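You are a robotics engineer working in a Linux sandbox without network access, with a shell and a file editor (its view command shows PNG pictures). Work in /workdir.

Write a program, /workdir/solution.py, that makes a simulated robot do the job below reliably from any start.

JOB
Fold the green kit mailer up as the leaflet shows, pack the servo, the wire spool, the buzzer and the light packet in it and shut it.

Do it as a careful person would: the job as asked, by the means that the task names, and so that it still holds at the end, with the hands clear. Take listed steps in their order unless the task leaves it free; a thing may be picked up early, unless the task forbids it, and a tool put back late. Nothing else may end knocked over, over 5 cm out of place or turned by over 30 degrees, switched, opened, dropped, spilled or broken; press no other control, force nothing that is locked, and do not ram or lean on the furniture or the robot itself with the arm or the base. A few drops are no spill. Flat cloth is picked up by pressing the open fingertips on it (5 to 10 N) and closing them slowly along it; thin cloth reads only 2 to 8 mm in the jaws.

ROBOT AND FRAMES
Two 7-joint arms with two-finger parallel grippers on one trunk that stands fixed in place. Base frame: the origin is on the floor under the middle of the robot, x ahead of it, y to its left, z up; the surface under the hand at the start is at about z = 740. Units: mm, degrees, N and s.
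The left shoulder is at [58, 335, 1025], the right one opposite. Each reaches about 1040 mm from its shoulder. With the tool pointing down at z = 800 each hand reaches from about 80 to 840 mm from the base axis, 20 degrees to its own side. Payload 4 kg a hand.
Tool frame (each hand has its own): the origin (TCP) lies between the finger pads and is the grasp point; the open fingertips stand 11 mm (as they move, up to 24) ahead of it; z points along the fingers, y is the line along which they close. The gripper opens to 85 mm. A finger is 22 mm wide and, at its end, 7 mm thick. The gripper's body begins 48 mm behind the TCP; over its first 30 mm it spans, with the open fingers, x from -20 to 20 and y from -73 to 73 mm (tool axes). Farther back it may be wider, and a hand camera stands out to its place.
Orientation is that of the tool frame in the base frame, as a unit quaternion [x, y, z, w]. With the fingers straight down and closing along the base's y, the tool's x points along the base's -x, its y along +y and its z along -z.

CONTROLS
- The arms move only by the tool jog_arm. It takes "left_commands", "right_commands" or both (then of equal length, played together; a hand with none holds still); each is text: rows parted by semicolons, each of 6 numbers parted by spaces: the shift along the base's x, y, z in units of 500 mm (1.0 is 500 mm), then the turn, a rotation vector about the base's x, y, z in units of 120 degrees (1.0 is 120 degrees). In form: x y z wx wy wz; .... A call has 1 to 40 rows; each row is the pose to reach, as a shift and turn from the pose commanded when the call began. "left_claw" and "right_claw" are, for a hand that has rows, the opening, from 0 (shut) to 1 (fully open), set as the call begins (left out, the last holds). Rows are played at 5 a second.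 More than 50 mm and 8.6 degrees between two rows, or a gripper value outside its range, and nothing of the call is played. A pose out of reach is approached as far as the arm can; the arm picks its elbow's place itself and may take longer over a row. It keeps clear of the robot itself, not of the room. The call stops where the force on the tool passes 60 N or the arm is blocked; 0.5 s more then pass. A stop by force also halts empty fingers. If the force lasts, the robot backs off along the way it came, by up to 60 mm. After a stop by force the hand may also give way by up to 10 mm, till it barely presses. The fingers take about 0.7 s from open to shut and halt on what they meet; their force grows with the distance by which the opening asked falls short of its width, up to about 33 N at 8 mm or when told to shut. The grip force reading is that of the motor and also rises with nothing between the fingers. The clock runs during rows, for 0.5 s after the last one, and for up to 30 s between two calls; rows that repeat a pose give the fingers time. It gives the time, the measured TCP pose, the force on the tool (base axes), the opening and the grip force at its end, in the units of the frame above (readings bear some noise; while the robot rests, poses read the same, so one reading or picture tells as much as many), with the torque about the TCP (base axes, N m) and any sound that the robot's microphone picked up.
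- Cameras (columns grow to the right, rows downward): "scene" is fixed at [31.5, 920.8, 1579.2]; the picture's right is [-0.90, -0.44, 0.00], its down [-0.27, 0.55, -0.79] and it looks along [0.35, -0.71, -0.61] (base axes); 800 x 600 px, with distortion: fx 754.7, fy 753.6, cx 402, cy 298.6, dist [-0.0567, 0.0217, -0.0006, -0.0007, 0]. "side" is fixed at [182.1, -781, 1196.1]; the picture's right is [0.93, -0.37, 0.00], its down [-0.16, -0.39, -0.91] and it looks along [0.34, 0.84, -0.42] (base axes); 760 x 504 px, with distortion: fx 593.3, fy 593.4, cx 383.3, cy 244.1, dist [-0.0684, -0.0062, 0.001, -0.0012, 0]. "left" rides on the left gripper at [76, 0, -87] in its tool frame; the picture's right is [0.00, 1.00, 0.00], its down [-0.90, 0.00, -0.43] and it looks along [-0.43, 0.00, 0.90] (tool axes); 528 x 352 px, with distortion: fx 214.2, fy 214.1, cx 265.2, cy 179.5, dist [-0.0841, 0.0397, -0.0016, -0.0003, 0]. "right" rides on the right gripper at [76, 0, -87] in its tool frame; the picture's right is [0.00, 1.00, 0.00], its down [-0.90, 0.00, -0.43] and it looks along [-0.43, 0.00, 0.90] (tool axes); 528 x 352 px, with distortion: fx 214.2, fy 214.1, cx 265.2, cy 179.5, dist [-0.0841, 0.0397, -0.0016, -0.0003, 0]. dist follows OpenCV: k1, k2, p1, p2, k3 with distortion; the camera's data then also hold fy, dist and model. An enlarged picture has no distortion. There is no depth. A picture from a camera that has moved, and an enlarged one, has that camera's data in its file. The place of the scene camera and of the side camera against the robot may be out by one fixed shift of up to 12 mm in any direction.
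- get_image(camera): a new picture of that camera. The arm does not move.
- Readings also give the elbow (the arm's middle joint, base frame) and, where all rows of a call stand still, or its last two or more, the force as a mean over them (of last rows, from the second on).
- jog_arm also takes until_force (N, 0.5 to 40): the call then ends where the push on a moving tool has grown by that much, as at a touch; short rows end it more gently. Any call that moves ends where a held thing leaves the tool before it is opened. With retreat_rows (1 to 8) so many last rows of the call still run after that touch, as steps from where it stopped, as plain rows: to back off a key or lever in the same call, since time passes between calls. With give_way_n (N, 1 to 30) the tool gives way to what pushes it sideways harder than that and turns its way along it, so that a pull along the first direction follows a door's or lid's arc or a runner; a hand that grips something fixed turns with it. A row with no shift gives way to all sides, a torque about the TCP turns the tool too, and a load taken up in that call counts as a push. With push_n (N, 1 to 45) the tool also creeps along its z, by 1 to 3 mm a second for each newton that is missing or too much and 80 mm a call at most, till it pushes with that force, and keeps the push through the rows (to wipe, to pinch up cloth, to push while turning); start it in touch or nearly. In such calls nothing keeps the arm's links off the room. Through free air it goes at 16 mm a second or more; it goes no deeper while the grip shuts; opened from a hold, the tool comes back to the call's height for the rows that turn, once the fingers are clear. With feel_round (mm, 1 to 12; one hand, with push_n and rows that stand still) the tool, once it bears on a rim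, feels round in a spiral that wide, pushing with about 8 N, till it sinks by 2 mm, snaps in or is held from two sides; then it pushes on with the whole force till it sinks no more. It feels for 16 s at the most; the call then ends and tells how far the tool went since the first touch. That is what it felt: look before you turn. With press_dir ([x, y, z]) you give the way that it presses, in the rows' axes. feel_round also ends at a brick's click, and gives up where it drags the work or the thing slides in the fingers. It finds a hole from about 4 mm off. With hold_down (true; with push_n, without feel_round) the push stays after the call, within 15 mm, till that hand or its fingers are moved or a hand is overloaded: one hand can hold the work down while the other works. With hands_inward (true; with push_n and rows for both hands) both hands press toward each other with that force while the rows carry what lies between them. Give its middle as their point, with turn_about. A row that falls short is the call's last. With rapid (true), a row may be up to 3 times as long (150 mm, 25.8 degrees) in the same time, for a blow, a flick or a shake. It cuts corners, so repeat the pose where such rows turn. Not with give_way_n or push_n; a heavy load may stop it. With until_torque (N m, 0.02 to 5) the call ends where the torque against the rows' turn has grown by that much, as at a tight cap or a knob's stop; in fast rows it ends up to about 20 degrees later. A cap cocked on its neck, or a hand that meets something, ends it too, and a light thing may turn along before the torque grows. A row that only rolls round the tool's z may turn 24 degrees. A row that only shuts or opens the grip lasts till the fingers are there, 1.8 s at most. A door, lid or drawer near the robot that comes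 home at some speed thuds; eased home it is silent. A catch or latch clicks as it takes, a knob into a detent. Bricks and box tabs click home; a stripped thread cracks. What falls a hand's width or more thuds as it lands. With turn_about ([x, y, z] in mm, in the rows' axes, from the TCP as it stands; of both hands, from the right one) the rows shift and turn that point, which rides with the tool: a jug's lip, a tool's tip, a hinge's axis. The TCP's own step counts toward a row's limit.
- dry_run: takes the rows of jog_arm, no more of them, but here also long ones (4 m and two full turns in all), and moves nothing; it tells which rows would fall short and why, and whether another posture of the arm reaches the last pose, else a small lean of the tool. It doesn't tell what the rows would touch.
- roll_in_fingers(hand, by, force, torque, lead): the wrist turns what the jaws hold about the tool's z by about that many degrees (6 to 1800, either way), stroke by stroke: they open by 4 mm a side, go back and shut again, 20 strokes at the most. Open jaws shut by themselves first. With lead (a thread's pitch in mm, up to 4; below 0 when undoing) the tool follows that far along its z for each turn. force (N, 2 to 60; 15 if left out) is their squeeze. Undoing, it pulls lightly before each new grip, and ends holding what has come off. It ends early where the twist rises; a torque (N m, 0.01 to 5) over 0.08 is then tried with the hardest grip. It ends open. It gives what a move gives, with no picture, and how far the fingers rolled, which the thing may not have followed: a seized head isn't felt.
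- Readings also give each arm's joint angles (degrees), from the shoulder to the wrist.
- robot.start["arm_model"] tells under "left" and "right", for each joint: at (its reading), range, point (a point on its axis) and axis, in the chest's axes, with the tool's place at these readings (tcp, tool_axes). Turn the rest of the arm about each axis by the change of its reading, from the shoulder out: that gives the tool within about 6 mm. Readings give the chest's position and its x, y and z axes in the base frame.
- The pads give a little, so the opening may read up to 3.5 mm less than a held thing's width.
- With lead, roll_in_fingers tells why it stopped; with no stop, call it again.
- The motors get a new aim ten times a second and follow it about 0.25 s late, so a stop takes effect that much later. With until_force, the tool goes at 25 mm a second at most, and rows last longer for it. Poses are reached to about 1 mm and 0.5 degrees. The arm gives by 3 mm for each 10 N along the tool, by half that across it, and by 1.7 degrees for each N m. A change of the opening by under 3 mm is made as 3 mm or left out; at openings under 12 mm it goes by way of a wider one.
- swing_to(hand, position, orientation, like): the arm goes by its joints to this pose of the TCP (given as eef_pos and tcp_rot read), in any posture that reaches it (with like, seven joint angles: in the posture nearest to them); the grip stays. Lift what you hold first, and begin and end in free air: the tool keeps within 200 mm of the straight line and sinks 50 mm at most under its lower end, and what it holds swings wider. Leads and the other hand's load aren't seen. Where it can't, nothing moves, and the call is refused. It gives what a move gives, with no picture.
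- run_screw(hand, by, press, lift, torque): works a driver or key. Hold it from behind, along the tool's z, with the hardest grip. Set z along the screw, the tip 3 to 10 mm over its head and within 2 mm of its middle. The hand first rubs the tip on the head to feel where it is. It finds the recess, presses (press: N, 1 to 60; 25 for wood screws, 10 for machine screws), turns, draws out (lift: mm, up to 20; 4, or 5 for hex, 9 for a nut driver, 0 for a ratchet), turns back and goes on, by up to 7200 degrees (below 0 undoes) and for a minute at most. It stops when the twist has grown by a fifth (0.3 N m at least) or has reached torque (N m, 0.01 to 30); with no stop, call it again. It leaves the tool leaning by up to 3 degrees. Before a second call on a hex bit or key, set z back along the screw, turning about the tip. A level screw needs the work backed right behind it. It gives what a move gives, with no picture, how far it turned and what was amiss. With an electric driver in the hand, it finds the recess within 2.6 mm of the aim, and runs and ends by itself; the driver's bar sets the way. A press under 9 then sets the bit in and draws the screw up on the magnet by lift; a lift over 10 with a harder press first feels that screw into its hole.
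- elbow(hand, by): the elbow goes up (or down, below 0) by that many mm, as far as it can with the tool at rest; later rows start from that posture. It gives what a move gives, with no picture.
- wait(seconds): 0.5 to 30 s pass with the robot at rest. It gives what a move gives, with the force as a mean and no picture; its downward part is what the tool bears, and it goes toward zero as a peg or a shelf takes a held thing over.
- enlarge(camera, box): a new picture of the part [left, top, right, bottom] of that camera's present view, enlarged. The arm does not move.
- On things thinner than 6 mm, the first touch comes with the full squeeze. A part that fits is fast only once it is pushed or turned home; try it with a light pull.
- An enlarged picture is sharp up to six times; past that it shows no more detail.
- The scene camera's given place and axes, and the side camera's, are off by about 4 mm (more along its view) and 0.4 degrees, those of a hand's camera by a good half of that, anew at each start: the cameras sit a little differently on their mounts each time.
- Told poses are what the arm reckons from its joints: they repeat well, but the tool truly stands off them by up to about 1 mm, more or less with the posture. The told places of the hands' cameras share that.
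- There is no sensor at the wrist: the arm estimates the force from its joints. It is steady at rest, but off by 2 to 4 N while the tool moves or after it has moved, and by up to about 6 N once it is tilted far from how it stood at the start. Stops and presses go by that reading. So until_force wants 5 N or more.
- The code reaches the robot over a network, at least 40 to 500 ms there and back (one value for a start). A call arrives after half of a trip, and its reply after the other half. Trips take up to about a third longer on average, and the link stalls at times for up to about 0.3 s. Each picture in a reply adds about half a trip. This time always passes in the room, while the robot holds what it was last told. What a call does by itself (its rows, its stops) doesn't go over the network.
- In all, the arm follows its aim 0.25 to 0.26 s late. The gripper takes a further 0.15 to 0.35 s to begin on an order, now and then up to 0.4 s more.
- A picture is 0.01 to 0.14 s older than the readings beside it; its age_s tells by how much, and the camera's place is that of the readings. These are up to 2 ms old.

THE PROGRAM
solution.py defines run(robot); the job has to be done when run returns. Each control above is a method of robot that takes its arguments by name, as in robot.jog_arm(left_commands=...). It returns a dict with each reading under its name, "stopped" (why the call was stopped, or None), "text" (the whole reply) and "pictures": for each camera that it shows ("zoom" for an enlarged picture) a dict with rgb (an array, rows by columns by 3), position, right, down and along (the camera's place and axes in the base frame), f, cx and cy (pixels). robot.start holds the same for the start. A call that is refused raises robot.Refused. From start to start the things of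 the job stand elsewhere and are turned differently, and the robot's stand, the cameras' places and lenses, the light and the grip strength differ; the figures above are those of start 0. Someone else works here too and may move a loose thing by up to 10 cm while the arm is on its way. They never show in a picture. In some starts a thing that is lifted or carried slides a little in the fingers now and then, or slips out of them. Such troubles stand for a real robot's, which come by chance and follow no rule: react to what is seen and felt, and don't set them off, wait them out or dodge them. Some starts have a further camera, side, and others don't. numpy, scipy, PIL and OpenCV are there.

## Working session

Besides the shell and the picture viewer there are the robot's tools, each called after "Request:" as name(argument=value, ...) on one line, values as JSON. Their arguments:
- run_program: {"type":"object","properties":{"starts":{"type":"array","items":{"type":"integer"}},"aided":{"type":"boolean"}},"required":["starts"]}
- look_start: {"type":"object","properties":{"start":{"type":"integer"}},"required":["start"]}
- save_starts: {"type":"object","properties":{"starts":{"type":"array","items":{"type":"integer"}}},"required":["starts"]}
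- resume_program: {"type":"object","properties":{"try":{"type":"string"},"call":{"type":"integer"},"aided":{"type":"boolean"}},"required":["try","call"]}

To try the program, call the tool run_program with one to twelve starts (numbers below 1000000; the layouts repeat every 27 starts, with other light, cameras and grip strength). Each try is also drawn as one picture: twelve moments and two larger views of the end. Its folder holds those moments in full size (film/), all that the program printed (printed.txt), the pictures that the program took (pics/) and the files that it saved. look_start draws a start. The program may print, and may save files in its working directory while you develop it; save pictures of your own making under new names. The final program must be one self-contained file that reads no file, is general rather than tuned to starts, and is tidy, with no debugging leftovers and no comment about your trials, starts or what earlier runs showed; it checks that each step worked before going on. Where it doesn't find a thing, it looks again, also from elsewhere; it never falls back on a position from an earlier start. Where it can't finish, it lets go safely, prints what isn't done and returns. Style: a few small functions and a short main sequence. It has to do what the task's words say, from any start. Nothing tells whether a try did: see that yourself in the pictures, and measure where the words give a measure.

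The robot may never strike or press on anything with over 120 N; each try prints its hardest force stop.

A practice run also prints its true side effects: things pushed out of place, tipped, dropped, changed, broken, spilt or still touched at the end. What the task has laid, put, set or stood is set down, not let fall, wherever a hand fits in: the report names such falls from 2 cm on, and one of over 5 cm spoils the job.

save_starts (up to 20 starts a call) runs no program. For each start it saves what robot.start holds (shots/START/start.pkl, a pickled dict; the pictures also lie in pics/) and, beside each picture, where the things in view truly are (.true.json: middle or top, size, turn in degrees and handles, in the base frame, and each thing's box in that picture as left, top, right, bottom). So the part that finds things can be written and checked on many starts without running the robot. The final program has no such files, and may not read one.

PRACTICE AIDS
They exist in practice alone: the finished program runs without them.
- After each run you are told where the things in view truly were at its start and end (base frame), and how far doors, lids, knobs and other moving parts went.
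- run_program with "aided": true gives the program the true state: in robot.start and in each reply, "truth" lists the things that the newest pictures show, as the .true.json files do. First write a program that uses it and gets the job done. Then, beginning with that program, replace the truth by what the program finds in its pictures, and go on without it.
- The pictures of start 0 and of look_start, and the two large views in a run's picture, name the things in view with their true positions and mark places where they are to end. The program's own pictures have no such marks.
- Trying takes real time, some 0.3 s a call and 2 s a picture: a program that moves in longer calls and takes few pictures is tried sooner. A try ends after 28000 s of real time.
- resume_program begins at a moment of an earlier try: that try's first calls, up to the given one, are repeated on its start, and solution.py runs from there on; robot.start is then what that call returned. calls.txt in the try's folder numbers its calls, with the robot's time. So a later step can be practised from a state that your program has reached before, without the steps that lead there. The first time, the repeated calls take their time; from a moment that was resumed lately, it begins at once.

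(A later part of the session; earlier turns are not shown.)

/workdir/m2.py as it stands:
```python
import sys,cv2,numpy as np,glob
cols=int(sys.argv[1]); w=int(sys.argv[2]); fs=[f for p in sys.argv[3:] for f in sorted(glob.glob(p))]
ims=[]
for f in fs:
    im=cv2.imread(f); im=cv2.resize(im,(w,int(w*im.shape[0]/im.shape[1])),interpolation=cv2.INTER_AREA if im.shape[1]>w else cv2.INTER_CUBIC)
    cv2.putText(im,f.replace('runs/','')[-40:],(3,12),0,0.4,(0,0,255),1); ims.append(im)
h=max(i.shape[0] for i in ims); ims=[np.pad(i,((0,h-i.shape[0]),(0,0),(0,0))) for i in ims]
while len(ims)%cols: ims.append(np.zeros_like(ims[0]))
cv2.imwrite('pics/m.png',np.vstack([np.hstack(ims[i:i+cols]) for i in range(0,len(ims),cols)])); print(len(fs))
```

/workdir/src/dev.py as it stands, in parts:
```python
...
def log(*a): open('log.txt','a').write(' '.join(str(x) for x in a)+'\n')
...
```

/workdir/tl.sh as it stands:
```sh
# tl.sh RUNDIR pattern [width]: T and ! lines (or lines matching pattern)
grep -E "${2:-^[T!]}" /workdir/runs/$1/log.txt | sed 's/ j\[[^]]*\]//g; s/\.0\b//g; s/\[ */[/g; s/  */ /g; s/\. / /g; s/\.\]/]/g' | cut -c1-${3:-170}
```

Request:
run_program(starts=[0,7,1,23], aided=true)

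```text
start 0: the program crashed; ended at 427 s after 147 calls; force stops 1, the hardest at 70 N; side effects: kit mailer is still touched; picture: runs/043_start0/film.png
truly, at the start (base frame, mm): green kit mailer middle [407.0, 42.0, 741.0], turned -91.0 degrees; servo middle [498.0, 348.0, 749.0], turned 148.0 degrees; green kit mailer inside top [411.0, 42.0, 743.0], turned -91.0 degrees; wire spool middle [597.0, 232.0, 750.0], turned 51.0 degrees; buzzer middle [467.0, -369.0, 748.0], turned 72.0 degrees; light packet middle [706.0, -250.0, 749.0], turned -162.0 degrees; green kit mailer right back ear middle [492.0, -79.0, 741.0], turned to 0.0 degrees (shut 90.0, open 0.0); green kit mailer left back ear middle [496.0, 161.0, 741.0], turned to 0.0 degrees (shut 90.0, open 0.0); green kit mailer left inner wall middle [411.0, 242.0, 741.0], turned to 0.0 degrees (shut 90.0, open 0.0); green kit mailer right inner wall middle [404.0, -157.0, 741.0], turned to 0.0 degrees (shut 90.0, open 0.0); green kit mailer left lid wing middle [584.0, 150.0, 741.0], turned to 0.0 degrees (shut 90.0, open 0.0); green kit mailer right wall top middle [404.0, -122.0, 741.0], turned to 0.0 degrees (shut 90.0, open 0.0); green kit mailer right lid wing middle [580.0, -71.0, 741.0], turned to 0.0 degrees (shut 90.0, open 0.0); green kit mailer left wall top middle [410.0, 207.0, 741.0], turned to 0.0 degrees (shut 90.0, open 0.0); green kit mailer right outer wall middle [405.0, -88.0, 741.0], turned to -0.0 degrees (shut 90.0, open 0.0); green kit mailer left outer wall middle [410.0, 172.0, 741.0], turned to -0.0 degrees (shut 90.0, open 0.0)
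truly, at the end (base frame, mm): green kit mailer middle [460.0, -2.0, 741.0], turned -91.0 degrees; servo middle [498.0, 348.0, 749.0], turned 148.0 degrees; green kit mailer inside top [464.0, -2.0, 743.0], turned -91.0 degrees; wire spool middle [597.0, 232.0, 750.0], turned 51.0 degrees; buzzer middle [467.0, -369.0, 748.0], turned 72.0 degrees; light packet middle [706.0, -250.0, 749.0], turned -162.0 degrees; green kit mailer right inner wall middle [457.0, -93.0, 775.0], turned to 99.6 degrees (shut 90.0, open 0.0); green kit mailer right outer wall middle [457.0, -100.0, 773.0], turned to 89.6 degrees (shut 90.0, open 0.0); green kit mailer right front ear middle [425.0, -96.0, 773.0], turned to 89.5 degrees (shut 90.0, open 0.0); green kit mailer right wall top middle [457.0, -97.0, 805.0], turned to 79.7 degrees (shut 90.0, open 0.0); green kit mailer right back ear middle [490.0, -98.0, 773.0], turned to 89.5 degrees (shut 90.0, open 0.0); green kit mailer front wall middle [402.0, 0.0, 773.0], turned to 87.5 degrees (shut 90.0, open 0.0); green kit mailer back wall middle [518.0, -3.0, 773.0], turned to 87.2 degrees (shut 90.0, open 0.0); green kit mailer right lid wing middle [519.0, -113.0, 860.0], turned to 0.0 degrees (shut 90.0, open 0.0); green kit mailer lid middle [522.0, -3.0, 859.0], turned to -0.1 degrees (shut 90.0, open 0.0); green kit mailer left inner wall middle [464.0, 166.0, 812.0], turned to 8.8 degrees (shut 90.0, open 0.0)
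truly, parts that move: green kit mailer right back ear turns from 90 (shut) to 0 (open) degrees: 0 at the start, -71.2 to 143.8 on the way, 89.5 at the end; green kit mailer left back ear turns from 90 (shut) to 0 (open) degrees: 0 at the start, -71.2 to 134.1 on the way, 81.3 at the end; green kit mailer left inner wall turns from 90 (shut) to 0 (open) degrees: 0 at the start, 0 to 24.1 on the way, 8.8 at the end; green kit mailer right inner wall turns from 90 (shut) to 0 (open) degrees: 0 at the start, 0 to 110.3 on the way, 99.6 at the end; green kit mailer left lid wing turns from 90 (shut) to 0 (open) degrees: 0 at the start, 0 to 0.1 on the way, 0 at the end; green kit mailer right wall top turns from 90 (shut) to 0 (open) degrees: 0 at the start, -0.3 to 88.6 on the way, 79.7 at the end; green kit mailer right lid wing turns from 90 (shut) to 0 (open) degrees: 0 at the start, -0.7 to 9.1 on the way, 0 at the end; green kit mailer left wall top turns from 90 (shut) to 0 (open) degrees: 0 at the start, -0.6 to 30.9 on the way, 12.2 at the end
Traceback (most recent call last):
  File "solution.py", line 781, in run
    fold_sides(rig); peek(rig)
    ~~~~~~~~~~^^^^^
  File "solution.py", line 513, in fold_sides
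    hold_floor(holder)
    ~~~~~~~~~~^^^^^^^^
  File "solution.py", line 414, in hold_floor
    hold(hand, -9, 50, (270, 12, 0), 0, 14, height=100, swerve=6)
    ~~~~^^^^^^^^^^^^^^^^^^^^^^^^^^^^^^^^^^^^^^^^^^^^^^^^^^^^^^^^^
  File "solution.py", line 258, in hold
    press(hand, np.r_[vec(u, w, lift) + z * shortening(gap), angles], depth, gap, height, swerve)
    ~~~~~^^^^^^^^^^^^^^^^^^^^^^^^^^^^^^^^^^^^^^^^^^^^^^^^^^^^^^^^^^^^^^^^^^^^^^^^^^^^^^^^^^^^^^^^
  File "solution.py", line 249, in press
    hand.go(back(12), back(2), pose + down / 2, pose + down, pose + down)
    ~~~~~~~^^^^^^^^^^^^^^^^^^^^^^^^^^^^^^^^^^^^^^^^^^^^^^^^^^^^^^^^^^^^^^
  File "solution.py", line 139, in go
    return self.rig.go({self: way}, gap, **options)
           ~~~~~~~~~~~^^^^^^^^^^^^^^^^^^^^^^^^^^^^^
  File "solution.py", line 193, in go
    raise Failed('the hand was stopped: %s' % stopped)
<run_path>.Failed: the hand was stopped: stopped in row 6 (right hand): the force on the tool passed its limit at 70 N (the readings are from after the stop); the commanded pose is now the measured one

start 7: the program crashed; ended at 460 s after 183 calls; force stops 1, the hardest at 69 N; side effects: kit mailer is still touched; picture: runs/043_start7/film.png
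truly, at the start (base frame, mm): green kit mailer middle [362.0, 75.0, 741.0], turned -94.0 degrees; servo middle [482.0, 383.0, 749.0], turned -99.0 degrees; green kit mailer inside top [366.0, 74.0, 743.0], turned -94.0 degrees; wire spool middle [525.0, 263.0, 750.0], turned 125.0 degrees; buzzer middle [394.0, -276.0, 748.0], turned -99.0 degrees; light packet middle [525.0, -252.0, 749.0], turned 5.0 degrees; green kit mailer right lid wing middle [529.0, -46.0, 741.0], turned to 0.0 degrees (shut 90.0, open 0.0); green kit mailer right back ear middle [441.0, -51.0, 741.0], turned to 0.0 degrees (shut 90.0, open 0.0); green kit mailer right inner wall middle [349.0, -124.0, 741.0], turned to 0.0 degrees (shut 90.0, open 0.0); green kit mailer right wall top middle [351.0, -90.0, 741.0], turned to 0.0 degrees (shut 90.0, open 0.0); green kit mailer right outer wall middle [354.0, -55.0, 741.0], turned to -0.0 degrees (shut 90.0, open 0.0); green kit mailer left lid wing middle [543.0, 174.0, 741.0], turned to 0.0 degrees (shut 90.0, open 0.0); green kit mailer left inner wall middle [374.0, 273.0, 741.0], turned to 0.0 degrees (shut 90.0, open 0.0); green kit mailer left back ear middle [456.0, 189.0, 741.0], turned to 0.0 degrees (shut 90.0, open 0.0); green kit mailer lid middle [536.0, 64.0, 741.0], turned to -0.0 degrees (shut 90.0, open 0.0); green kit mailer left wall top middle [372.0, 239.0, 741.0], turned to 0.0 degrees (shut 90.0, open 0.0)
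truly, at the end (base frame, mm): green kit mailer middle [454.0, -2.0, 741.0], turned -90.0 degrees; servo middle [482.0, 383.0, 749.0], turned -99.0 degrees; green kit mailer inside top [458.0, -2.0, 743.0], turned -90.0 degrees; wire spool middle [570.0, 355.0, 750.0], turned 125.0 degrees; buzzer middle [480.0, -355.0, 748.0], turned -99.0 degrees; light packet middle [569.0, -440.0, 749.0], turned 90.0 degrees; green kit mailer right inner wall middle [454.0, -93.0, 775.0], turned to 98.3 degrees (shut 90.0, open 0.0); green kit mailer right outer wall middle [454.0, -100.0, 773.0], turned to 89.6 degrees (shut 90.0, open 0.0); green kit mailer right front ear middle [421.0, -97.0, 773.0], turned to 89.5 degrees (shut 90.0, open 0.0); green kit mailer right wall top middle [454.0, -97.0, 805.0], turned to 80.9 degrees (shut 90.0, open 0.0); green kit mailer right back ear middle [486.0, -97.0, 773.0], turned to 89.5 degrees (shut 90.0, open 0.0); green kit mailer front wall middle [396.0, -2.0, 773.0], turned to 87.7 degrees (shut 90.0, open 0.0); green kit mailer back wall middle [512.0, -2.0, 773.0], turned to 87.7 degrees (shut 90.0, open 0.0); green kit mailer right lid wing middle [514.0, -112.0, 860.0], turned to 0.0 degrees (shut 90.0, open 0.0); green kit mailer lid middle [515.0, -2.0, 859.0], turned to 0.2 degrees (shut 90.0, open 0.0); green kit mailer left inner wall middle [455.0, 163.0, 815.0], turned to 8.8 degrees (shut 90.0, open 0.0)
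truly, parts that move: green kit mailer right lid wing turns from 90 (shut) to 0 (open) degrees: 0 at the start, -0.2 to 9.4 on the way, 0 at the end; green kit mailer right back ear turns from 90 (shut) to 0 (open) degrees: 0 at the start, -71.7 to 144.7 on the way, 89.5 at the end; green kit mailer right inner wall turns from 90 (shut) to 0 (open) degrees: 0 at the start, 0 to 109.8 on the way, 98.3 at the end; green kit mailer right wall top turns from 90 (shut) to 0 (open) degrees: 0 at the start, -0.3 to 89.7 on the way, 80.9 at the end; green kit mailer right outer wall turns from 90 (shut) to 0 (open) degrees: -0 at the start, -0.1 to 90.4 on the way, 89.6 at the end; green kit mailer left lid wing turns from 90 (shut) to 0 (open) degrees: 0 at the start, 0 to 0.1 on the way, 0 at the end; green kit mailer left inner wall turns from 90 (shut) to 0 (open) degrees: 0 at the start, 0 to 24.4 on the way, 8.8 at the end; green kit mailer left back ear turns from 90 (shut) to 0 (open) degrees: 0 at the start, -71.7 to 145.9 on the way, 82.7 at the end
Traceback (most recent call last):
  File "solution.py", line 781, in run
    fold_sides(rig); peek(rig)
    ~~~~~~~~~~^^^^^
  File "solution.py", line 513, in fold_sides
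    hold_floor(holder)
    ~~~~~~~~~~^^^^^^^^
  File "solution.py", line 414, in hold_floor
    hold(hand, -9, 50, (270, 12, 0), 0, 14, height=100, swerve=6)
    ~~~~^^^^^^^^^^^^^^^^^^^^^^^^^^^^^^^^^^^^^^^^^^^^^^^^^^^^^^^^^
  File "solution.py", line 258, in hold
    press(hand, np.r_[vec(u, w, lift) + z * shortening(gap), angles], depth, gap, height, swerve)
    ~~~~~^^^^^^^^^^^^^^^^^^^^^^^^^^^^^^^^^^^^^^^^^^^^^^^^^^^^^^^^^^^^^^^^^^^^^^^^^^^^^^^^^^^^^^^^
  File "solution.py", line 249, in press
    hand.go(back(12), back(2), pose + down / 2, pose + down, pose + down)
    ~~~~~~~^^^^^^^^^^^^^^^^^^^^^^^^^^^^^^^^^^^^^^^^^^^^^^^^^^^^^^^^^^^^^^
  File "solution.py", line 139, in go
    return self.rig.go({self: way}, gap, **options)
           ~~~~~~~~~~~^^^^^^^^^^^^^^^^^^^^^^^^^^^^^
  File "solution.py", line 193, in go
    raise Failed('the hand was stopped: %s' % stopped)
<run_path>.Failed: the hand was stopped: stopped in row 6 (right hand): the force on the tool passed its limit at 69 N (the readings are from after the stop); the commanded pose is now the measured one

start 1: the program crashed; ended at 466 s after 182 calls; force stops 1, the hardest at 69 N; side effects: kit mailer is still touched; picture: runs/043_start1/film.png
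truly, at the start (base frame, mm): green kit mailer middle [321.0, -24.0, 741.0], turned -64.0 degrees; servo middle [312.0, 317.0, 749.0], turned 172.0 degrees; green kit mailer inside top [325.0, -22.0, 743.0], turned -64.0 degrees; wire spool middle [492.0, 276.0, 750.0], turned -35.0 degrees; buzzer middle [459.0, -379.0, 748.0], turned -138.0 degrees; light packet middle [334.0, -411.0, 749.0], turned 178.0 degrees; green kit mailer tuck flap middle [553.0, 87.0, 741.0], turned to -0.0 degrees (shut 90.0, open 0.0); green kit mailer lid middle [479.0, 51.0, 741.0], turned to -0.0 degrees (shut 90.0, open 0.0); green kit mailer left lid wing middle [431.0, 151.0, 741.0], turned to 0.0 degrees (shut 90.0, open 0.0); green kit mailer right inner wall middle [407.0, -204.0, 741.0], turned to 0.0 degrees (shut 90.0, open 0.0); green kit mailer right wall top middle [393.0, -173.0, 741.0], turned to 0.0 degrees (shut 90.0, open 0.0); green kit mailer right lid wing middle [527.0, -48.0, 741.0], turned to 0.0 degrees (shut 90.0, open 0.0); green kit mailer back wall middle [401.0, 14.0, 741.0], turned to -0.0 degrees (shut 90.0, open 0.0); green kit mailer left back ear middle [348.0, 121.0, 741.0], turned to 0.0 degrees (shut 90.0, open 0.0); green kit mailer right outer wall middle [377.0, -141.0, 741.0], turned to -0.0 degrees (shut 90.0, open 0.0); leaflet middle [751.0, -74.0, 873.0], turned -96.0 degrees
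truly, at the end (base frame, mm): green kit mailer middle [452.0, 4.0, 741.0], turned -93.0 degrees; servo middle [480.0, 440.0, 749.0], turned 90.0 degrees; green kit mailer inside top [456.0, 3.0, 743.0], turned -93.0 degrees; wire spool middle [570.0, 355.0, 750.0], turned -35.0 degrees; buzzer middle [459.0, -379.0, 748.0], turned -138.0 degrees; light packet middle [334.0, -411.0, 749.0], turned 178.0 degrees; green kit mailer right inner wall middle [446.0, -88.0, 774.0], turned to 91.0 degrees (shut 90.0, open 0.0); green kit mailer right outer wall middle [446.0, -95.0, 773.0], turned to 89.5 degrees (shut 90.0, open 0.0); green kit mailer right front ear middle [413.0, -89.0, 773.0], turned to 89.5 degrees (shut 90.0, open 0.0); green kit mailer right wall top middle [446.0, -91.0, 805.0], turned to 88.4 degrees (shut 90.0, open 0.0); green kit mailer right back ear middle [479.0, -93.0, 773.0], turned to 89.5 degrees (shut 90.0, open 0.0); green kit mailer front wall middle [394.0, 7.0, 773.0], turned to 87.6 degrees (shut 90.0, open 0.0); green kit mailer back wall middle [509.0, 0.0, 773.0], turned to 87.9 degrees (shut 90.0, open 0.0); green kit mailer right lid wing middle [507.0, -110.0, 860.0], turned to -0.0 degrees (shut 90.0, open 0.0); green kit mailer lid middle [514.0, 0.0, 859.0], turned to -1.2 degrees (shut 90.0, open 0.0); green kit mailer left inner wall middle [461.0, 169.0, 815.0], turned to 8.5 degrees (shut 90.0, open 0.0)
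truly, parts that move: green kit mailer tuck flap turns from 90 (shut) to 0 (open) degrees: -0 at the start, -0 to -0 on the way, -0 at the end; green kit mailer lid turns from 90 (shut) to 0 (open) degrees: -0 at the start, -12.7 to 26.7 on the way, -1.2 at the end; green kit mailer left lid wing turns from 90 (shut) to 0 (open) degrees: 0 at the start, 0 to 0 on the way, -0 at the end; green kit mailer right inner wall turns from 90 (shut) to 0 (open) degrees: 0 at the start, 0 to 111 on the way, 91 at the end; green kit mailer right wall top turns from 90 (shut) to 0 (open) degrees: 0 at the start, -0.5 to 88.4 on the way, 88.4 at the end; green kit mailer right lid wing turns from 90 (shut) to 0 (open) degrees: 0 at the start, -0.3 to 9 on the way, -0 at the end; green kit mailer back wall turns from 90 (shut) to 0 (open) degrees: -0 at the start, -0 to 160.1 on the way, 87.9 at the end; green kit mailer left back ear turns from 90 (shut) to 0 (open) degrees: 0 at the start, -70.7 to 0.1 on the way, -35.7 at the end
Traceback (most recent call last):
  File "solution.py", line 781, in run
    fold_sides(rig); peek(rig)
    ~~~~~~~~~~^^^^^
  File "solution.py", line 513, in fold_sides
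    hold_floor(holder)
    ~~~~~~~~~~^^^^^^^^
  File "solution.py", line 414, in hold_floor
    hold(hand, -9, 50, (270, 12, 0), 0, 14, height=100, swerve=6)
    ~~~~^^^^^^^^^^^^^^^^^^^^^^^^^^^^^^^^^^^^^^^^^^^^^^^^^^^^^^^^^
  File "solution.py", line 258, in hold
    press(hand, np.r_[vec(u, w, lift) + z * shortening(gap), angles], depth, gap, height, swerve)
    ~~~~~^^^^^^^^^^^^^^^^^^^^^^^^^^^^^^^^^^^^^^^^^^^^^^^^^^^^^^^^^^^^^^^^^^^^^^^^^^^^^^^^^^^^^^^^
  File "solution.py", line 249, in press
    hand.go(back(12), back(2), pose + down / 2, pose + down, pose + down)
    ~~~~~~~^^^^^^^^^^^^^^^^^^^^^^^^^^^^^^^^^^^^^^^^^^^^^^^^^^^^^^^^^^^^^^
  File "solution.py", line 139, in go
    return self.rig.go({self: way}, gap, **options)
           ~~~~~~~~~~~^^^^^^^^^^^^^^^^^^^^^^^^^^^^^
  File "solution.py", line 193, in go
    raise Failed('the hand was stopped: %s' % stopped)
<run_path>.Failed: the hand was stopped: stopped in row 6 (right hand): the force on the tool passed its limit at 69 N (the readings are from after the stop); the commanded pose is now the measured one

start 23: the program crashed; ended at 526 s after 187 calls; force stops 1, the hardest at 60 N; side effects: kit mailer is still touched; picture: runs/043_start23/film.png
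truly, at the start (base frame, mm): green kit mailer middle [318.0, -18.0, 741.0], turned -111.0 degrees; servo middle [575.0, 197.0, 749.0], turned -4.0 degrees; green kit mailer inside top [321.0, -20.0, 743.0], turned -111.0 degrees; wire spool middle [296.0, 299.0, 750.0], turned -121.0 degrees; buzzer middle [328.0, -304.0, 748.0], turned 166.0 degrees; light packet middle [446.0, -396.0, 749.0], turned -147.0 degrees; green kit mailer left back ear middle [442.0, 62.0, 741.0], turned to 0.0 degrees (shut 90.0, open 0.0); green kit mailer left inner wall middle [391.0, 167.0, 741.0], turned to 0.0 degrees (shut 90.0, open 0.0); green kit mailer left lid wing middle [521.0, 20.0, 741.0], turned to 0.0 degrees (shut 90.0, open 0.0); green kit mailer left wall top middle [378.0, 135.0, 741.0], turned to 0.0 degrees (shut 90.0, open 0.0); green kit mailer right lid wing middle [440.0, -185.0, 741.0], turned to 0.0 degrees (shut 90.0, open 0.0); green kit mailer left outer wall middle [365.0, 103.0, 741.0], turned to -0.0 degrees (shut 90.0, open 0.0); green kit mailer right back ear middle [354.0, -161.0, 741.0], turned to 0.0 degrees (shut 90.0, open 0.0); green kit mailer tuck flap middle [557.0, -112.0, 741.0], turned to -0.0 degrees (shut 90.0, open 0.0); green kit mailer back wall middle [400.0, -50.0, 741.0], turned to -0.0 degrees (shut 90.0, open 0.0); green kit mailer lid middle [480.0, -82.0, 741.0], turned to -0.0 degrees (shut 90.0, open 0.0)
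truly, at the end (base frame, mm): green kit mailer middle [448.0, 4.0, 741.0], turned -87.0 degrees; servo middle [570.0, 355.0, 749.0], turned -89.0 degrees; green kit mailer inside top [452.0, 5.0, 743.0], turned -87.0 degrees; wire spool middle [480.0, 441.0, 750.0], turned -121.0 degrees; buzzer middle [569.0, -355.0, 748.0], turned 166.0 degrees; light packet middle [446.0, -396.0, 749.0], turned -147.0 degrees; green kit mailer right inner wall middle [453.0, -87.0, 774.0], turned to 91.9 degrees (shut 90.0, open 0.0); green kit mailer right front ear middle [421.0, -93.0, 773.0], turned to 89.5 degrees (shut 90.0, open 0.0); green kit mailer right outer wall middle [453.0, -94.0, 773.0], turned to 89.5 degrees (shut 90.0, open 0.0); green kit mailer right wall top middle [453.0, -91.0, 805.0], turned to 87.4 degrees (shut 90.0, open 0.0); green kit mailer right back ear middle [486.0, -89.0, 772.0], turned to 89.5 degrees (shut 90.0, open 0.0); green kit mailer front wall middle [390.0, 1.0, 773.0], turned to 87.7 degrees (shut 90.0, open 0.0); green kit mailer back wall middle [505.0, 8.0, 773.0], turned to 88.1 degrees (shut 90.0, open 0.0); green kit mailer right lid wing middle [514.0, -102.0, 860.0], turned to 0.1 degrees (shut 90.0, open 0.0); green kit mailer lid middle [508.0, 8.0, 859.0], turned to -0.2 degrees (shut 90.0, open 0.0); green kit mailer left inner wall middle [438.0, 170.0, 815.0], turned to 10.0 degrees (shut 90.0, open 0.0)
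truly, parts that move: green kit mailer left back ear turns from 90 (shut) to 0 (open) degrees: 0 at the start, -71.9 to 160.7 on the way, 93.2 at the end; green kit mailer left inner wall turns from 90 (shut) to 0 (open) degrees: 0 at the start, 0 to 27.4 on the way, 10 at the end; green kit mailer left lid wing turns from 90 (shut) to 0 (open) degrees: 0 at the start, 0 to 1 on the way, 0.1 at the end; green kit mailer left wall top turns from 90 (shut) to 0 (open) degrees: 0 at the start, -0.6 to 26.2 on the way, 8.8 at the end; green kit mailer right lid wing turns from 90 (shut) to 0 (open) degrees: 0 at the start, 0 to 8.7 on the way, 0.1 at the end; green kit mailer left outer wall turns from 90 (shut) to 0 (open) degrees: -0 at the start, -0.1 to 44.3 on the way, 41.1 at the end; green kit mailer right back ear turns from 90 (shut) to 0 (open) degrees: 0 at the start, -71.9 to 134.9 on the way, 89.5 at the end; green kit mailer tuck flap turns from 90 (shut) to 0 (open) degrees: -0 at the start, -0.1 to -0 on the way, -0.1 at the end
Traceback (most recent call last):
  File "solution.py", line 781, in run
    fold_sides(rig); peek(rig)
    ~~~~~~~~~~^^^^^
  File "solution.py", line 513, in fold_sides
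    hold_floor(holder)
    ~~~~~~~~~~^^^^^^^^
  File "solution.py", line 414, in hold_floor
    hold(hand, -9, 50, (270, 12, 0), 0, 14, height=100, swerve=6)
    ~~~~^^^^^^^^^^^^^^^^^^^^^^^^^^^^^^^^^^^^^^^^^^^^^^^^^^^^^^^^^
  File "solution.py", line 258, in hold
    press(hand, np.r_[vec(u, w, lift) + z * shortening(gap), angles], depth, gap, height, swerve)
    ~~~~~^^^^^^^^^^^^^^^^^^^^^^^^^^^^^^^^^^^^^^^^^^^^^^^^^^^^^^^^^^^^^^^^^^^^^^^^^^^^^^^^^^^^^^^^
  File "solution.py", line 249, in press
    hand.go(back(12), back(2), pose + down / 2, pose + down, pose + down)
    ~~~~~~~^^^^^^^^^^^^^^^^^^^^^^^^^^^^^^^^^^^^^^^^^^^^^^^^^^^^^^^^^^^^^^
  File "solution.py", line 139, in go
    return self.rig.go({self: way}, gap, **options)
           ~~~~~~~~~~~^^^^^^^^^^^^^^^^^^^^^^^^^^^^^
  File "solution.py", line 193, in go
    raise Failed('the hand was stopped: %s' % stopped)
<run_path>.Failed: the hand was stopped: stopped in row 6 (right hand): the force on the tool passed its limit at 60 N (the readings are from after the stop); the commanded pose is now the measured one
```

```bash
cd /workdir; cat > lg.sh <<'E'
# lg.sh RUN t0 t1 [width] [j]: compact log lines in a time range
grep -E "^[.!T]" /workdir/runs/$1/log.txt | awk -v a=$2 -v b=$3 '$2>=a && $2<=b' | sed 's/\.0\b//g; s/\[ */[/g; s/  */ /g; s/\. / /g; s/\.\]/]/g; s/, approached as far as the arm can//; s/(1 is at the shoulder)//g; s/the commanded pose is now the measured one//; s/ser([^)]*); //; s/wir([^)]*); //; s/buz([^)]*); //; s/lig([^)]*); //' | if [ -z "$5" ]; then sed 's/ j\[[^]]*\]//g'; else cat; fi | cut -c1-${4:-140}
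E
chmod +x lg.sh; ./lg.sh 043_start7 418 470; for s in 0 1 23; do grep -E "click|dragged|topped" runs/043_start$s/log.txt | sed 's/ j\[[^]]*\]//g' | cut -c1-130; done
```

```text
 418 roll_side r -0.1 80.4 36 -0 8 -8 F[-2 -1 2] e[-0.5 1 0.6] g42
 419 roll_side r 0.9 83.7 29.9 0 2 -8 F[-2 -2 0] e[0.7 1.3 1 ] g37
 420 roll_side r 0.7 86.4 25.5 0 0 -8 F[1 -2 0] e[0.5 0.9 0.7] g30
 421 roll_side r -0.3 90.1 24.4 0 -0 -8 F[-1 -3 -1] e[-0.4 0.6 -1 ] g22
 422 roll_side r 0.4 97.5 27.4 0 -0 -8 F[-2 -1 4] e[0.4 2 1.5] g9
T 422 squeezed : box 454 -3 yaw 0; RWT 70; RIW 110; ROW 90; RFE 90; RBE 90; LFE 83; LBE 82; LOW 43; FW 84; BW 84
 424 roll_side r 0.5 97.5 27.3 0 -0 -8 F[-6 0 15] e[0.5 2 7.4] g9
T 424 dragged : box 454 -3 yaw 0; RWT 70; RIW 110; ROW 90; RFE 90; RBE 90; LFE 83; LBE 82; LOW 43; FW 84; BW 84
 426 roll_side r 0.6 97.4 27.2 0 -0 -8 F[-8 2 29] e[0.6 1.9 12.3] g9
T 426 dragged : box 455 -3 yaw 0; RWT 71; RIW 109; ROW 90; RFE 90; RBE 90; LFE 83; LBE 82; LOW 43; FW 84; BW 84
 427 roll_side r 0.8 97.3 27 0 -0 -9 F[-9 3 36] e[0.8 1.8 16.1] g9
T 427 dragged : box 455 -3 yaw 0; RWT 73; RIW 107; ROW 90; RFE 90; RBE 90; LFE 83; LBE 82; LOW 43; FW 84; BW 84
! 428 roll_side r 0.8 97.4 26.2 0 -0 -9 F[-10 4 40] e[0.8 1.9 19.3] g9 heard: click, click
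T 428 dragged : box 455 -3 yaw 0; RWT 82; RIW 99; ROW 90; RFE 90; RBE 90; LFE 83; LBE 82; LOW 43; FW 86; BW 86
 430 roll_side r 1.1 97.1 25.6 0 -0 -9 F[-1 -1 0] e[0 0 0] g35
! 432 roll_side r -11.2 96.4 80.6 0 -0 -8 F[-1 -1 -2] e[-0.8 -0.1 -19.1] g35
! 435 park r -11.7 254.2 140.7 -0 35 1 F[-1 0 0] e[-1.7 -0.8 -19.3] g35
 437 let_go l -20.2 70.9 108 270 12 -7 F[0 1 -2] e[0.1 0.5 0.6] g0
 445 park l -9.9 255 160.6 7 34 -0 F[0 0 -2] e[0.1 0 0.6] g0
 446 park l -9.3 255.9 160.5 -0 35 0 F[0 0 0] e[0.7 0.9 0.5] g0
! 455 park r -11 255.1 141 270 11 -6 F[-1 1 -1] e[-1 0.1 -19 ] g0
! 458 travel r -21.3 64.8 54.5 270 11 -6 F[-1 0 -2] e[-0.3 0.2 -19 ] g0
! 460 press r -10.5 52.7 4.6 270 11 0 F[-3 0 4] e[0 0 0] g0 stopped in row 6 (right hand): the force on the tool passed its limit at 69 N (t
! 165 raise_back l -3.6 209.0 45.2 271 8 -0 F[-1 -1  0] e[0. 0. 0.] g60 stopped in row 3 (left hand): the held thing left the tool
T 388 dragged : box 457 -4 yaw -1; RWT 70; RIW 110; ROW 90; RFE 90; RBE 90; LFE 83; LBE 78; LOW 39; FW 84; BW 84
T 390 dragged : box 457 -4 yaw -1; RWT 71; RIW 109; ROW 90; RFE 90; RBE 90; LFE 83; LBE 78; LOW 39; FW 84; BW 84
T 392 dragged : box 457 -4 yaw -1; RWT 72; RIW 108; ROW 90; RFE 90; RBE 90; LFE 83; LBE 78; LOW 39; FW 84; BW 84
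! 394 roll_side r -0.0 96.2 26.1 0 -1 -9 F[-6  7 40] e[-0.   0.7 19.2] g9 heard: click, click
T 394 dragged : box 457 -4 yaw -1; RWT 80; RIW 100; ROW 90; RFE 90; RBE 90; LFE 83; LBE 78; LOW 39; FW 84; BW 84
! 427 press r -8.8 52.4 4.6 270 11 1 F[-2  2  4] e[0. 0. 0.] g0 stopped in row 6 (right hand): the force on the tool passed its li
! 222 raise_back l 1.6 210.3 52.4 270 8 -0 F[ 1  0 -1] e[0. 0. 0.] g60 stopped in row 3 (left hand): the held thing left the tool;
T 424 dragged : box 450 2 yaw -3; RWT 69; RIW 111; ROW 90; RFE 90; RBE 90; LFE 83; LOW 42; FW 83; BW 83; LWT 12
T 425 dragged : box 450 2 yaw -3; RWT 69; RIW 111; ROW 90; RFE 90; RBE 90; LFE 83; LOW 42; FW 83; BW 83; LWT 12
T 427 dragged : box 450 2 yaw -3; RWT 70; RIW 110; ROW 90; RFE 90; RBE 90; LFE 83; LOW 42; FW 83; BW 83; LWT 12
T 428 dragged : box 450 2 yaw -3; RWT 74; RIW 106; ROW 90; RFE 90; RBE 90; LFE 83; LOW 42; FW 83; BW 83; LWT 12
! 436 roll_side r -0.0 91.8 66.1 -0 -0 -8 F[-12   8  57] e[-0.  -2.2  8.1] g0 heard: click, click
T 436 topped : box 450 2 yaw -3; RWT 88; LFE 83; RIW 91; ROW 91; RFE 91; LOW 42; RBE 91; FW 84; BW 84
! 466 press r -9.0 51.7 4.7 270 11 0 F[-1  0  4] e[0. 0. 0.] g0 stopped in row 6 (right hand): the force on the tool passed its li
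! 250 raise_back l 1.5 208.7 50.0 270 8 0 F[0 2 0] e[0. 0. 0.] g60 stopped in row 3 (left hand): the held thing left the tool; the
T 479 dragged : box 446 3 yaw 3; RIW 110; RWT 70; ROW 90; RFE 90; RBE 90; LFE 83; LBE 93; LOW 44; FW 83; BW 83
T 481 dragged : box 446 3 yaw 3; RIW 109; RWT 71; ROW 90; RFE 90; RBE 90; LFE 83; LBE 93; LOW 44; FW 83; BW 83
T 483 dragged : box 446 3 yaw 3; RIW 106; ROW 90; RWT 74; RFE 90; RBE 90; LFE 83; LBE 93; LOW 44; FW 83; BW 83
T 484 dragged : box 446 3 yaw 3; RIW 104; ROW 90; RWT 76; RFE 90; RBE 90; LFE 83; LBE 93; LOW 44; FW 83; BW 83
! 493 roll_side r -1.1 92.1 67.4 -0 0 -8 F[-7  5 44] e[-1.1 -1.9  9.4] g0 heard: click, click
T 493 topped : box 447 3 yaw 3; RWT 86; LFE 83; RIW 94; ROW 90; LBE 93; RFE 91; LOW 44; RBE 91; FW 84
! 526 press r -10.7 52.9 5.7 270 11 0 F[-1  3  3] e[0. 0. 0.] g0 stopped in row 6 (right hand): the force on the tool passed its l
```

```bash
cd /workdir; for s in 1 0 23 7; do echo == $s; grep -E "^T" runs/043_start$s/log.txt | grep -E -B1 "swept" | grep -v '^--' | cut -c1-130; done;  grep -E "sweep|press" runs/043_start1/log.txt | sed -n '4,30p' | sed 's/\.0\b//g; s/\[ */[/g; s/  */ /g' | cut -c1-130
```

```text
== 1
T 255 see_r : box 448 0 yaw -1; FW 78; BW 89; LFE -27; LBE -35
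T 262 swept : box 449 0 yaw -1; RFE 147; FW 85; BW 89; LFE -27; LBE -35; RBE -35
T 276 swept : box 446 3 yaw -3; RBE 148; RFE 83; FW 82; BW 82; LFE -27; LBE -35
T 309 see_l : box 446 3 yaw -3; RFE 83; RBE 85; FW 82; BW 82; LFE -27
T 317 swept : box 447 3 yaw -3; LFE 146; RFE 83; RBE 85; FW 85; BW 82; LBE -35
T 330 swept : box 447 3 yaw -3; RFE 83; LBE -36; RBE 85; LFE 83; FW 82; BW 86
== 0
T 200 see_r : box 448 0 yaw 0; FW 78; BW 92; LFE -26; LBE -36
T 208 swept : box 449 0 yaw 0; RFE 147; FW 84; BW 92; LFE -26; LBE -36; RBE -36
T 224 swept : box 450 -1 yaw 0; RBE 144; RFE 84; FW 82; BW 88; LFE -26; LBE -36
T 257 see_l : box 450 -1 yaw 0; RFE 84; RBE 83; FW 82; BW 86; LFE -26
T 266 swept : box 451 0 yaw 0; LFE 146; RFE 84; RBE 83; FW 86; BW 86; LBE -36
T 280 swept : box 455 -3 yaw -1; LBE 134; RFE 84; LFE 83; RBE 83; FW 84; BW 86
== 23
T 287 see_r : box 445 -1 yaw 0; FW 79; BW 91; LFE -30; LBE -38
T 295 swept : box 446 -1 yaw 0; RFE 147; FW 85; BW 91; LFE -30; LBE -38; RBE -38
T 309 swept : box 448 2 yaw 0; RBE 135; RFE 84; FW 84; BW 86; LFE -30; LBE -38
T 344 see_l : box 448 2 yaw 0; RFE 84; RBE 77; FW 84; BW 86
T 353 swept : box 448 2 yaw 0; LFE 144; RFE 84; RBE 77; FW 84; BW 86; LBE -38
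T 369 swept : box 443 4 yaw 4; LBE 161; RFE 84; RBE 77; LFE 83; FW 83; BW 81
== 7
T 252 see_r : box 450 0 yaw 0; FW 78; BW 90; LFE -27; LBE -36
T 260 swept : box 450 0 yaw 0; RFE 144; FW 85; BW 90; LFE -27; LBE -36; RBE -36
T 273 swept : box 450 -1 yaw 0; RBE 145; RFE 82; FW 83; BW 88; LFE -27; LBE -36
T 306 see_l : box 451 -1 yaw 0; RFE 82; RBE 81; FW 83; BW 85; LFE -27
T 314 swept : box 451 -1 yaw 0; LFE 146; RFE 82; RBE 81; FW 85; BW 85; LBE -36
T 327 swept : box 451 0 yaw 0; LBE 146; RFE 82; RBE 81; LFE 83; FW 83; BW 87
. 255 press l -8.9 50.3 4.4 270 12 -0 F[-8 6 30] e[0.1 1.9 13.4] g0 j[24 42 -7 108 -14 25 -106]
. 258 sweep r -101.7 196.8 76 -0 56 0 F[0 -2 -2] e[-0.6 -0. -0. ] g0 j[-72 82 -75 131 43 33 155]
. 262 sweep r -28.2 72.1 21.2 -0 56 -0 F[0 0 -1] e[-0.1 0.3 0.2] g0 j[-44 83 -64 122 52 13 142]
. 269 sweep r -30 199.4 72 -0 56 -0 F[0 -1 0] e[-0.6 0.5 1. ] g0 j[-66 86 -78 118 42 40 156]
. 271 sweep r 100.4 197.9 76.1 -0 56 -0 F[2 -2 -1] e[-0.6 1. 0.1] g0 j[-54 89 -82 94 37 52 161]
. 276 sweep r 27.2 72.8 20.9 -0 56 0 F[0 0 0] e[-0.9 0.9 -0.1] g0 j[-44 88 -70 111 48 24 147]
. 283 sweep r 28.8 198.5 71.3 -0 56 -0 F[0 1 -1] e[-0.6 -0.4 0.3] g0 j[-61 88 -80 108 39 45 159]
. 309 press r -9.7 50.8 4.3 270 11 -0 F[-7 6 27] e[-0.7 2.4 13.3] g0 j[21 42 -12 109 -4 24 -118]
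. 312 sweep l -100.7 196.5 76.8 -0 56 -0 F[0 1 2] e[0.4 -0.3 0.8] g0 j[-71 88 -80 125 44 43 155]
. 317 sweep l -27.9 71.8 21.1 -0 56 -0 F[-1 1 3] e[0.2 0. 0.1] g0 j[-46 89 -70 117 54 25 144]
. 323 sweep l -29.9 199.6 71.3 -0 56 -0 F[0 1 2] e[-0.4 0.7 0.3] g0 j[-64 90 -82 112 43 49 157]
. 325 sweep l 100.5 197.6 76.1 -0 56 -0 F[0 0 2] e[-0.6 0.8 0.1] g0 j[-50 92 -86 87 39 60 163]
. 330 sweep l 27.3 72.3 21.2 -0 56 -0 F[-1 2 3] e[-0.8 0.5 0.2] g0 j[-43 92 -75 107 49 32 150]
. 336 sweep l 29.1 199 70.5 -0 56 -0 F[-2 2 1] e[-0.3 0.1 -0.5] g0 j[-58 91 -83 102 40 53 160]
. 385 press l -8.3 49.8 4.5 270 12 -0 F[-7 6 29] e[0.7 1.4 13.5] g0 j[19 42 -13 108 -3 25 -113]
! 466 press r -9 51.7 4.7 270 11 0 F[-1 0 4] e[0. 0. 0.] g0 j[29 41 -2 109 -20 26 -105] stopped in row 6 (right hand): the force o
```

```bash
cd /workdir; for s in 1 7; do echo == $s; grep -E "^T" runs/043_start$s/log.txt | awk '$2>150 && $2<260' | cut -c1-130; done; python3 m2.py 3 500 $(ls runs/043_start1/s*see_[lr].png | tail -7 | head -6)
```

```text
== 1
T 152 pried : box 329 0 yaw -1; RLW 8; FW 90; BW 29; L 27; RFE -27; LFE -27
T 161 pried : box 329 0 yaw -1; RLW 8; FW 90; BW 30; L 25; RFE -27; LFE -27
T 167 70 : box 329 0 yaw -1; RLW 6; FW 90; BW 63; RFE -27; L 24; LFE -27
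T 183 switched : box 329 0 yaw -1; L 10; LFE -27; BW 25
T 186 133 : box 328 0 yaw -1; RLW 9; RFE -27; L 17; LFE -27
T 195 see_r : box 328 0 yaw -1; LFE -27; FW 90
T 210 overbent : box 328 0 yaw -1; BW 150; L 2; RBE -32; FW 84; LBE -32
T 232 see_l : box 328 0 yaw -1; LFE -27; RFE -27; LBE -35
T 243 see_l : box 448 0 yaw -1; LFE -27; RFE -27
T 255 see_r : box 448 0 yaw -1; FW 78; BW 89; LFE -27; LBE -35
== 7
T 152 pried : box 369 -1 yaw 1; FW 90; RFE -28; LFE -28; L 6
T 160 pried : box 370 -1 yaw 1; RLW 8; FW 90; BW 29; L 27; RFE -28; LFE -28
T 166 70 : box 370 -1 yaw 1; FW 90; RLW 6; BW 63; RFE -28; L 24; LFE -28
T 182 switched : box 369 -1 yaw 1; L 10; LFE -28; BW 24
T 185 133 : box 368 -1 yaw 1; RLW 9; RFE -27; L 19; LFE -27
T 194 see_r : box 368 -1 yaw 1; LFE -27; FW 90
T 210 overbent : box 368 -1 yaw 1; BW 150; RBE -32; FW 85; LBE -32
T 230 see_l : box 368 -1 yaw 1; RFE -27; LFE -27
T 240 see_l : box 449 0 yaw 0; LFE -27; RFE -27
T 252 see_r : box 450 0 yaw 0; FW 78; BW 90; LFE -27; LBE -36
6
```

View /workdir/pics/m.png

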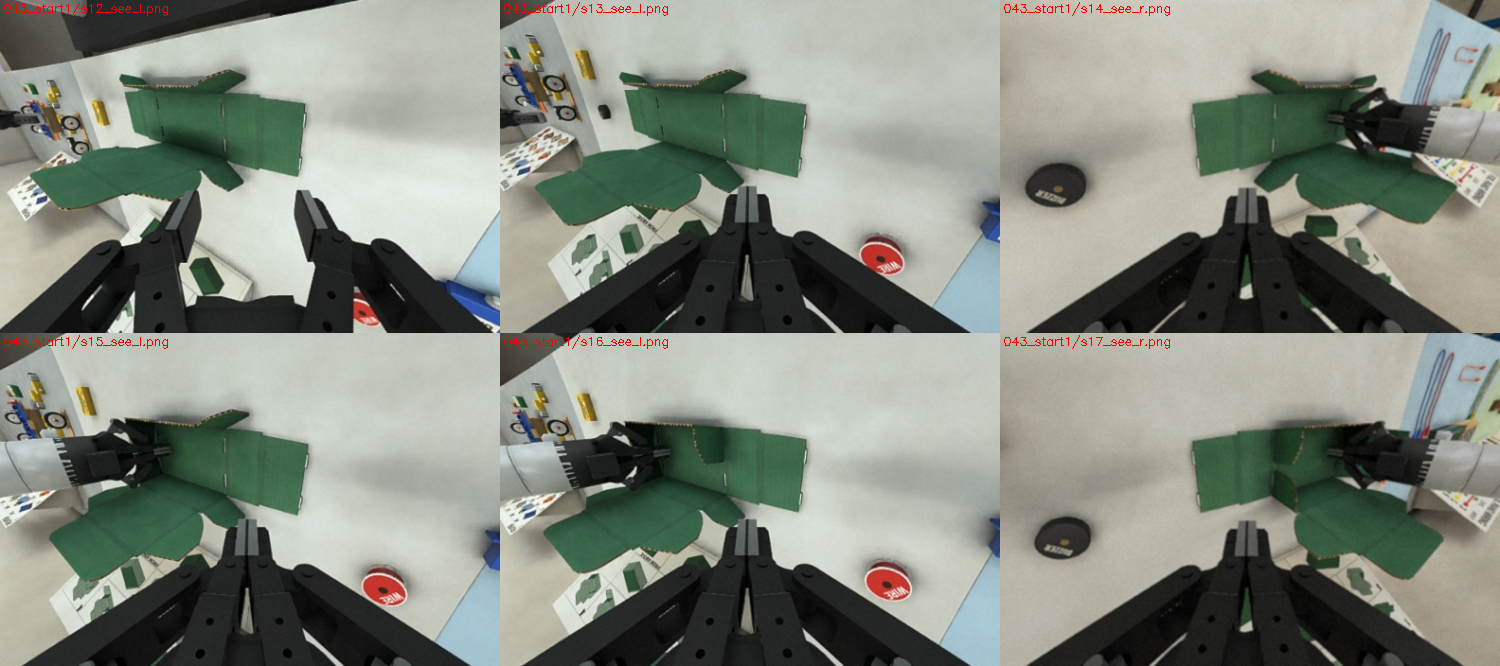

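```bash
cd /workdir; cat > gshape.py <<'E'
import pickle,cv2,numpy as np,sys
def proj(p,P):
    d=P-np.array(p['position']); z=d@np.array(p['along']); x=d@np.array(p['right'])/z; y=d@np.array(p['down'])/z
    k=p.get('dist') or [0]*5; r=x*x+y*y; s=1+k[0]*r+k[1]*r*r
    return p['cx']+p['f']*(x*s+2*k[2]*x*y+k[3]*(r+2*x*x)), p['cy']+p.get('fy',p['f'])*(y*s+k[2]*(r+2*y*y)+2*k[3]*x*y)
out=[]
for f,h in (('runs/043_start1/s14_see_r.pkl','left'),('runs/043_start1/s15_see_l.pkl','right')):
    d=pickle.load(open(f,'rb')); p=d['pic']; pos,R,g=d['tool'][h]
    zz,yy=np.meshgrid(np.arange(-10,180,0.25),np.arange(-80,80,0.25))
    P=pos+R[:,2]*(24-zz[...,None])+R[:,1]*yy[...,None]
    u,v=proj(p,P); im=cv2.remap(p['rgb'],u.astype('f4'),v.astype('f4'),cv2.INTER_CUBIC); im=np.clip(255*(im/255.)**0.5,0,255).astype('u1')[:,:,::-1].copy()
    for z in range(0,180,20): cv2.line(im,(4*(z+10),0),(4*(z+10),640),(255,255,0),1); cv2.putText(im,str(z),(4*(z+10),12),0,0.4,(0,0,255))
    for y in range(-60,80,20): cv2.line(im,(0,4*(y+80)),(760,4*(y+80)),(255,255,0),1); cv2.putText(im,str(y),(0,4*(y+80)),0,0.4,(0,0,255))
    out.append(im)
cv2.imwrite('pics/m.png',np.hstack(out))
E
python3 gshape.py
```

```text
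Traceback (most recent call last):
  File "/workdir/gshape.py", line 11, in <module>
    u,v=proj(p,P); im=cv2.remap(p['rgb'],u.astype('f4'),v.astype('f4'),cv2.INTER_CUBIC); im=np.clip(255*(im/255.)**0.5,0,255).astype('u1')[:,:,::-1].copy()
        ~~~~^^^^^
  File "/workdir/gshape.py", line 4, in proj
    k=p.get('dist') or [0]*5; r=x*x+y*y; s=1+k[0]*r+k[1]*r*r
      ^^^^^^^^^^^^^^^^^^^^^^
ValueError: The truth value of an array with more than one element is ambiguous. Use a.any() or a.all()
```

View /workdir/pics/m.png

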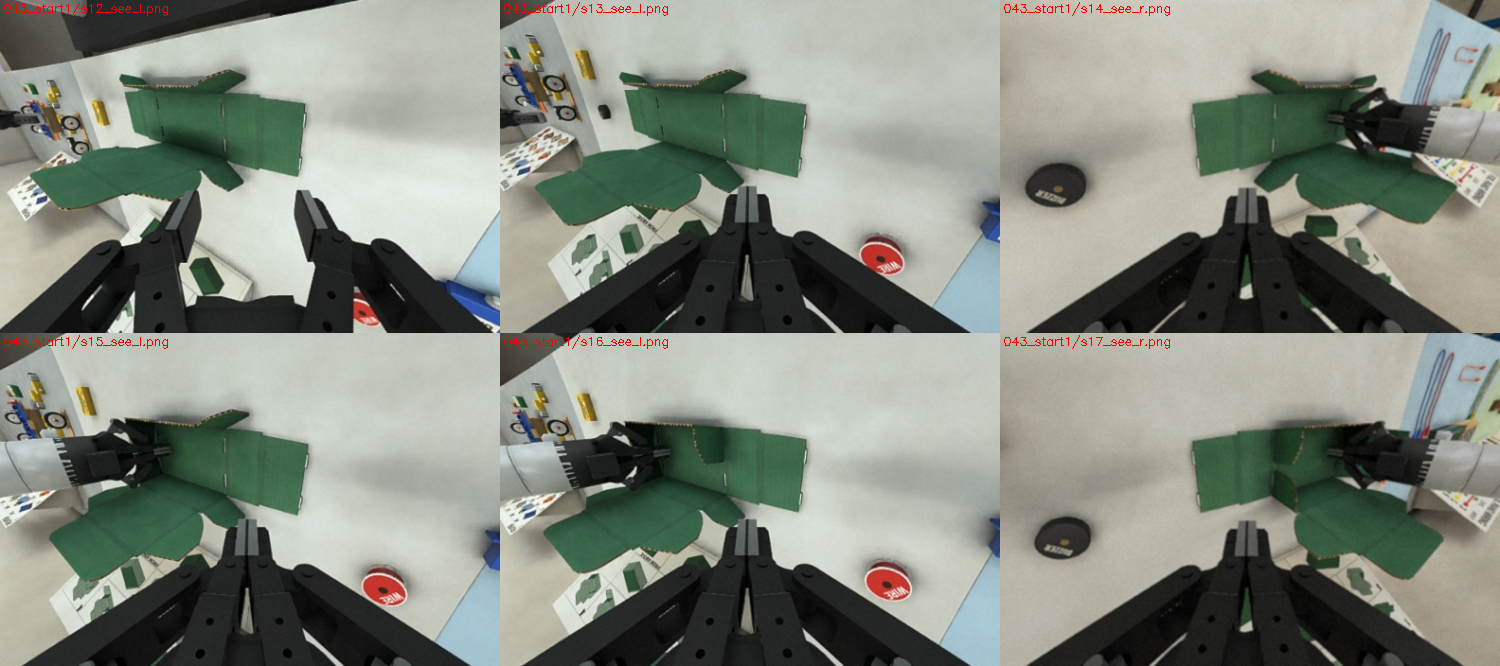

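```bash
cd /workdir; sed -i "s/k=p.get('dist') or \[0\]\*5/k=p.get('dist',[0]*5)/" gshape.py; python3 gshape.py
```

```text
(no output)
```

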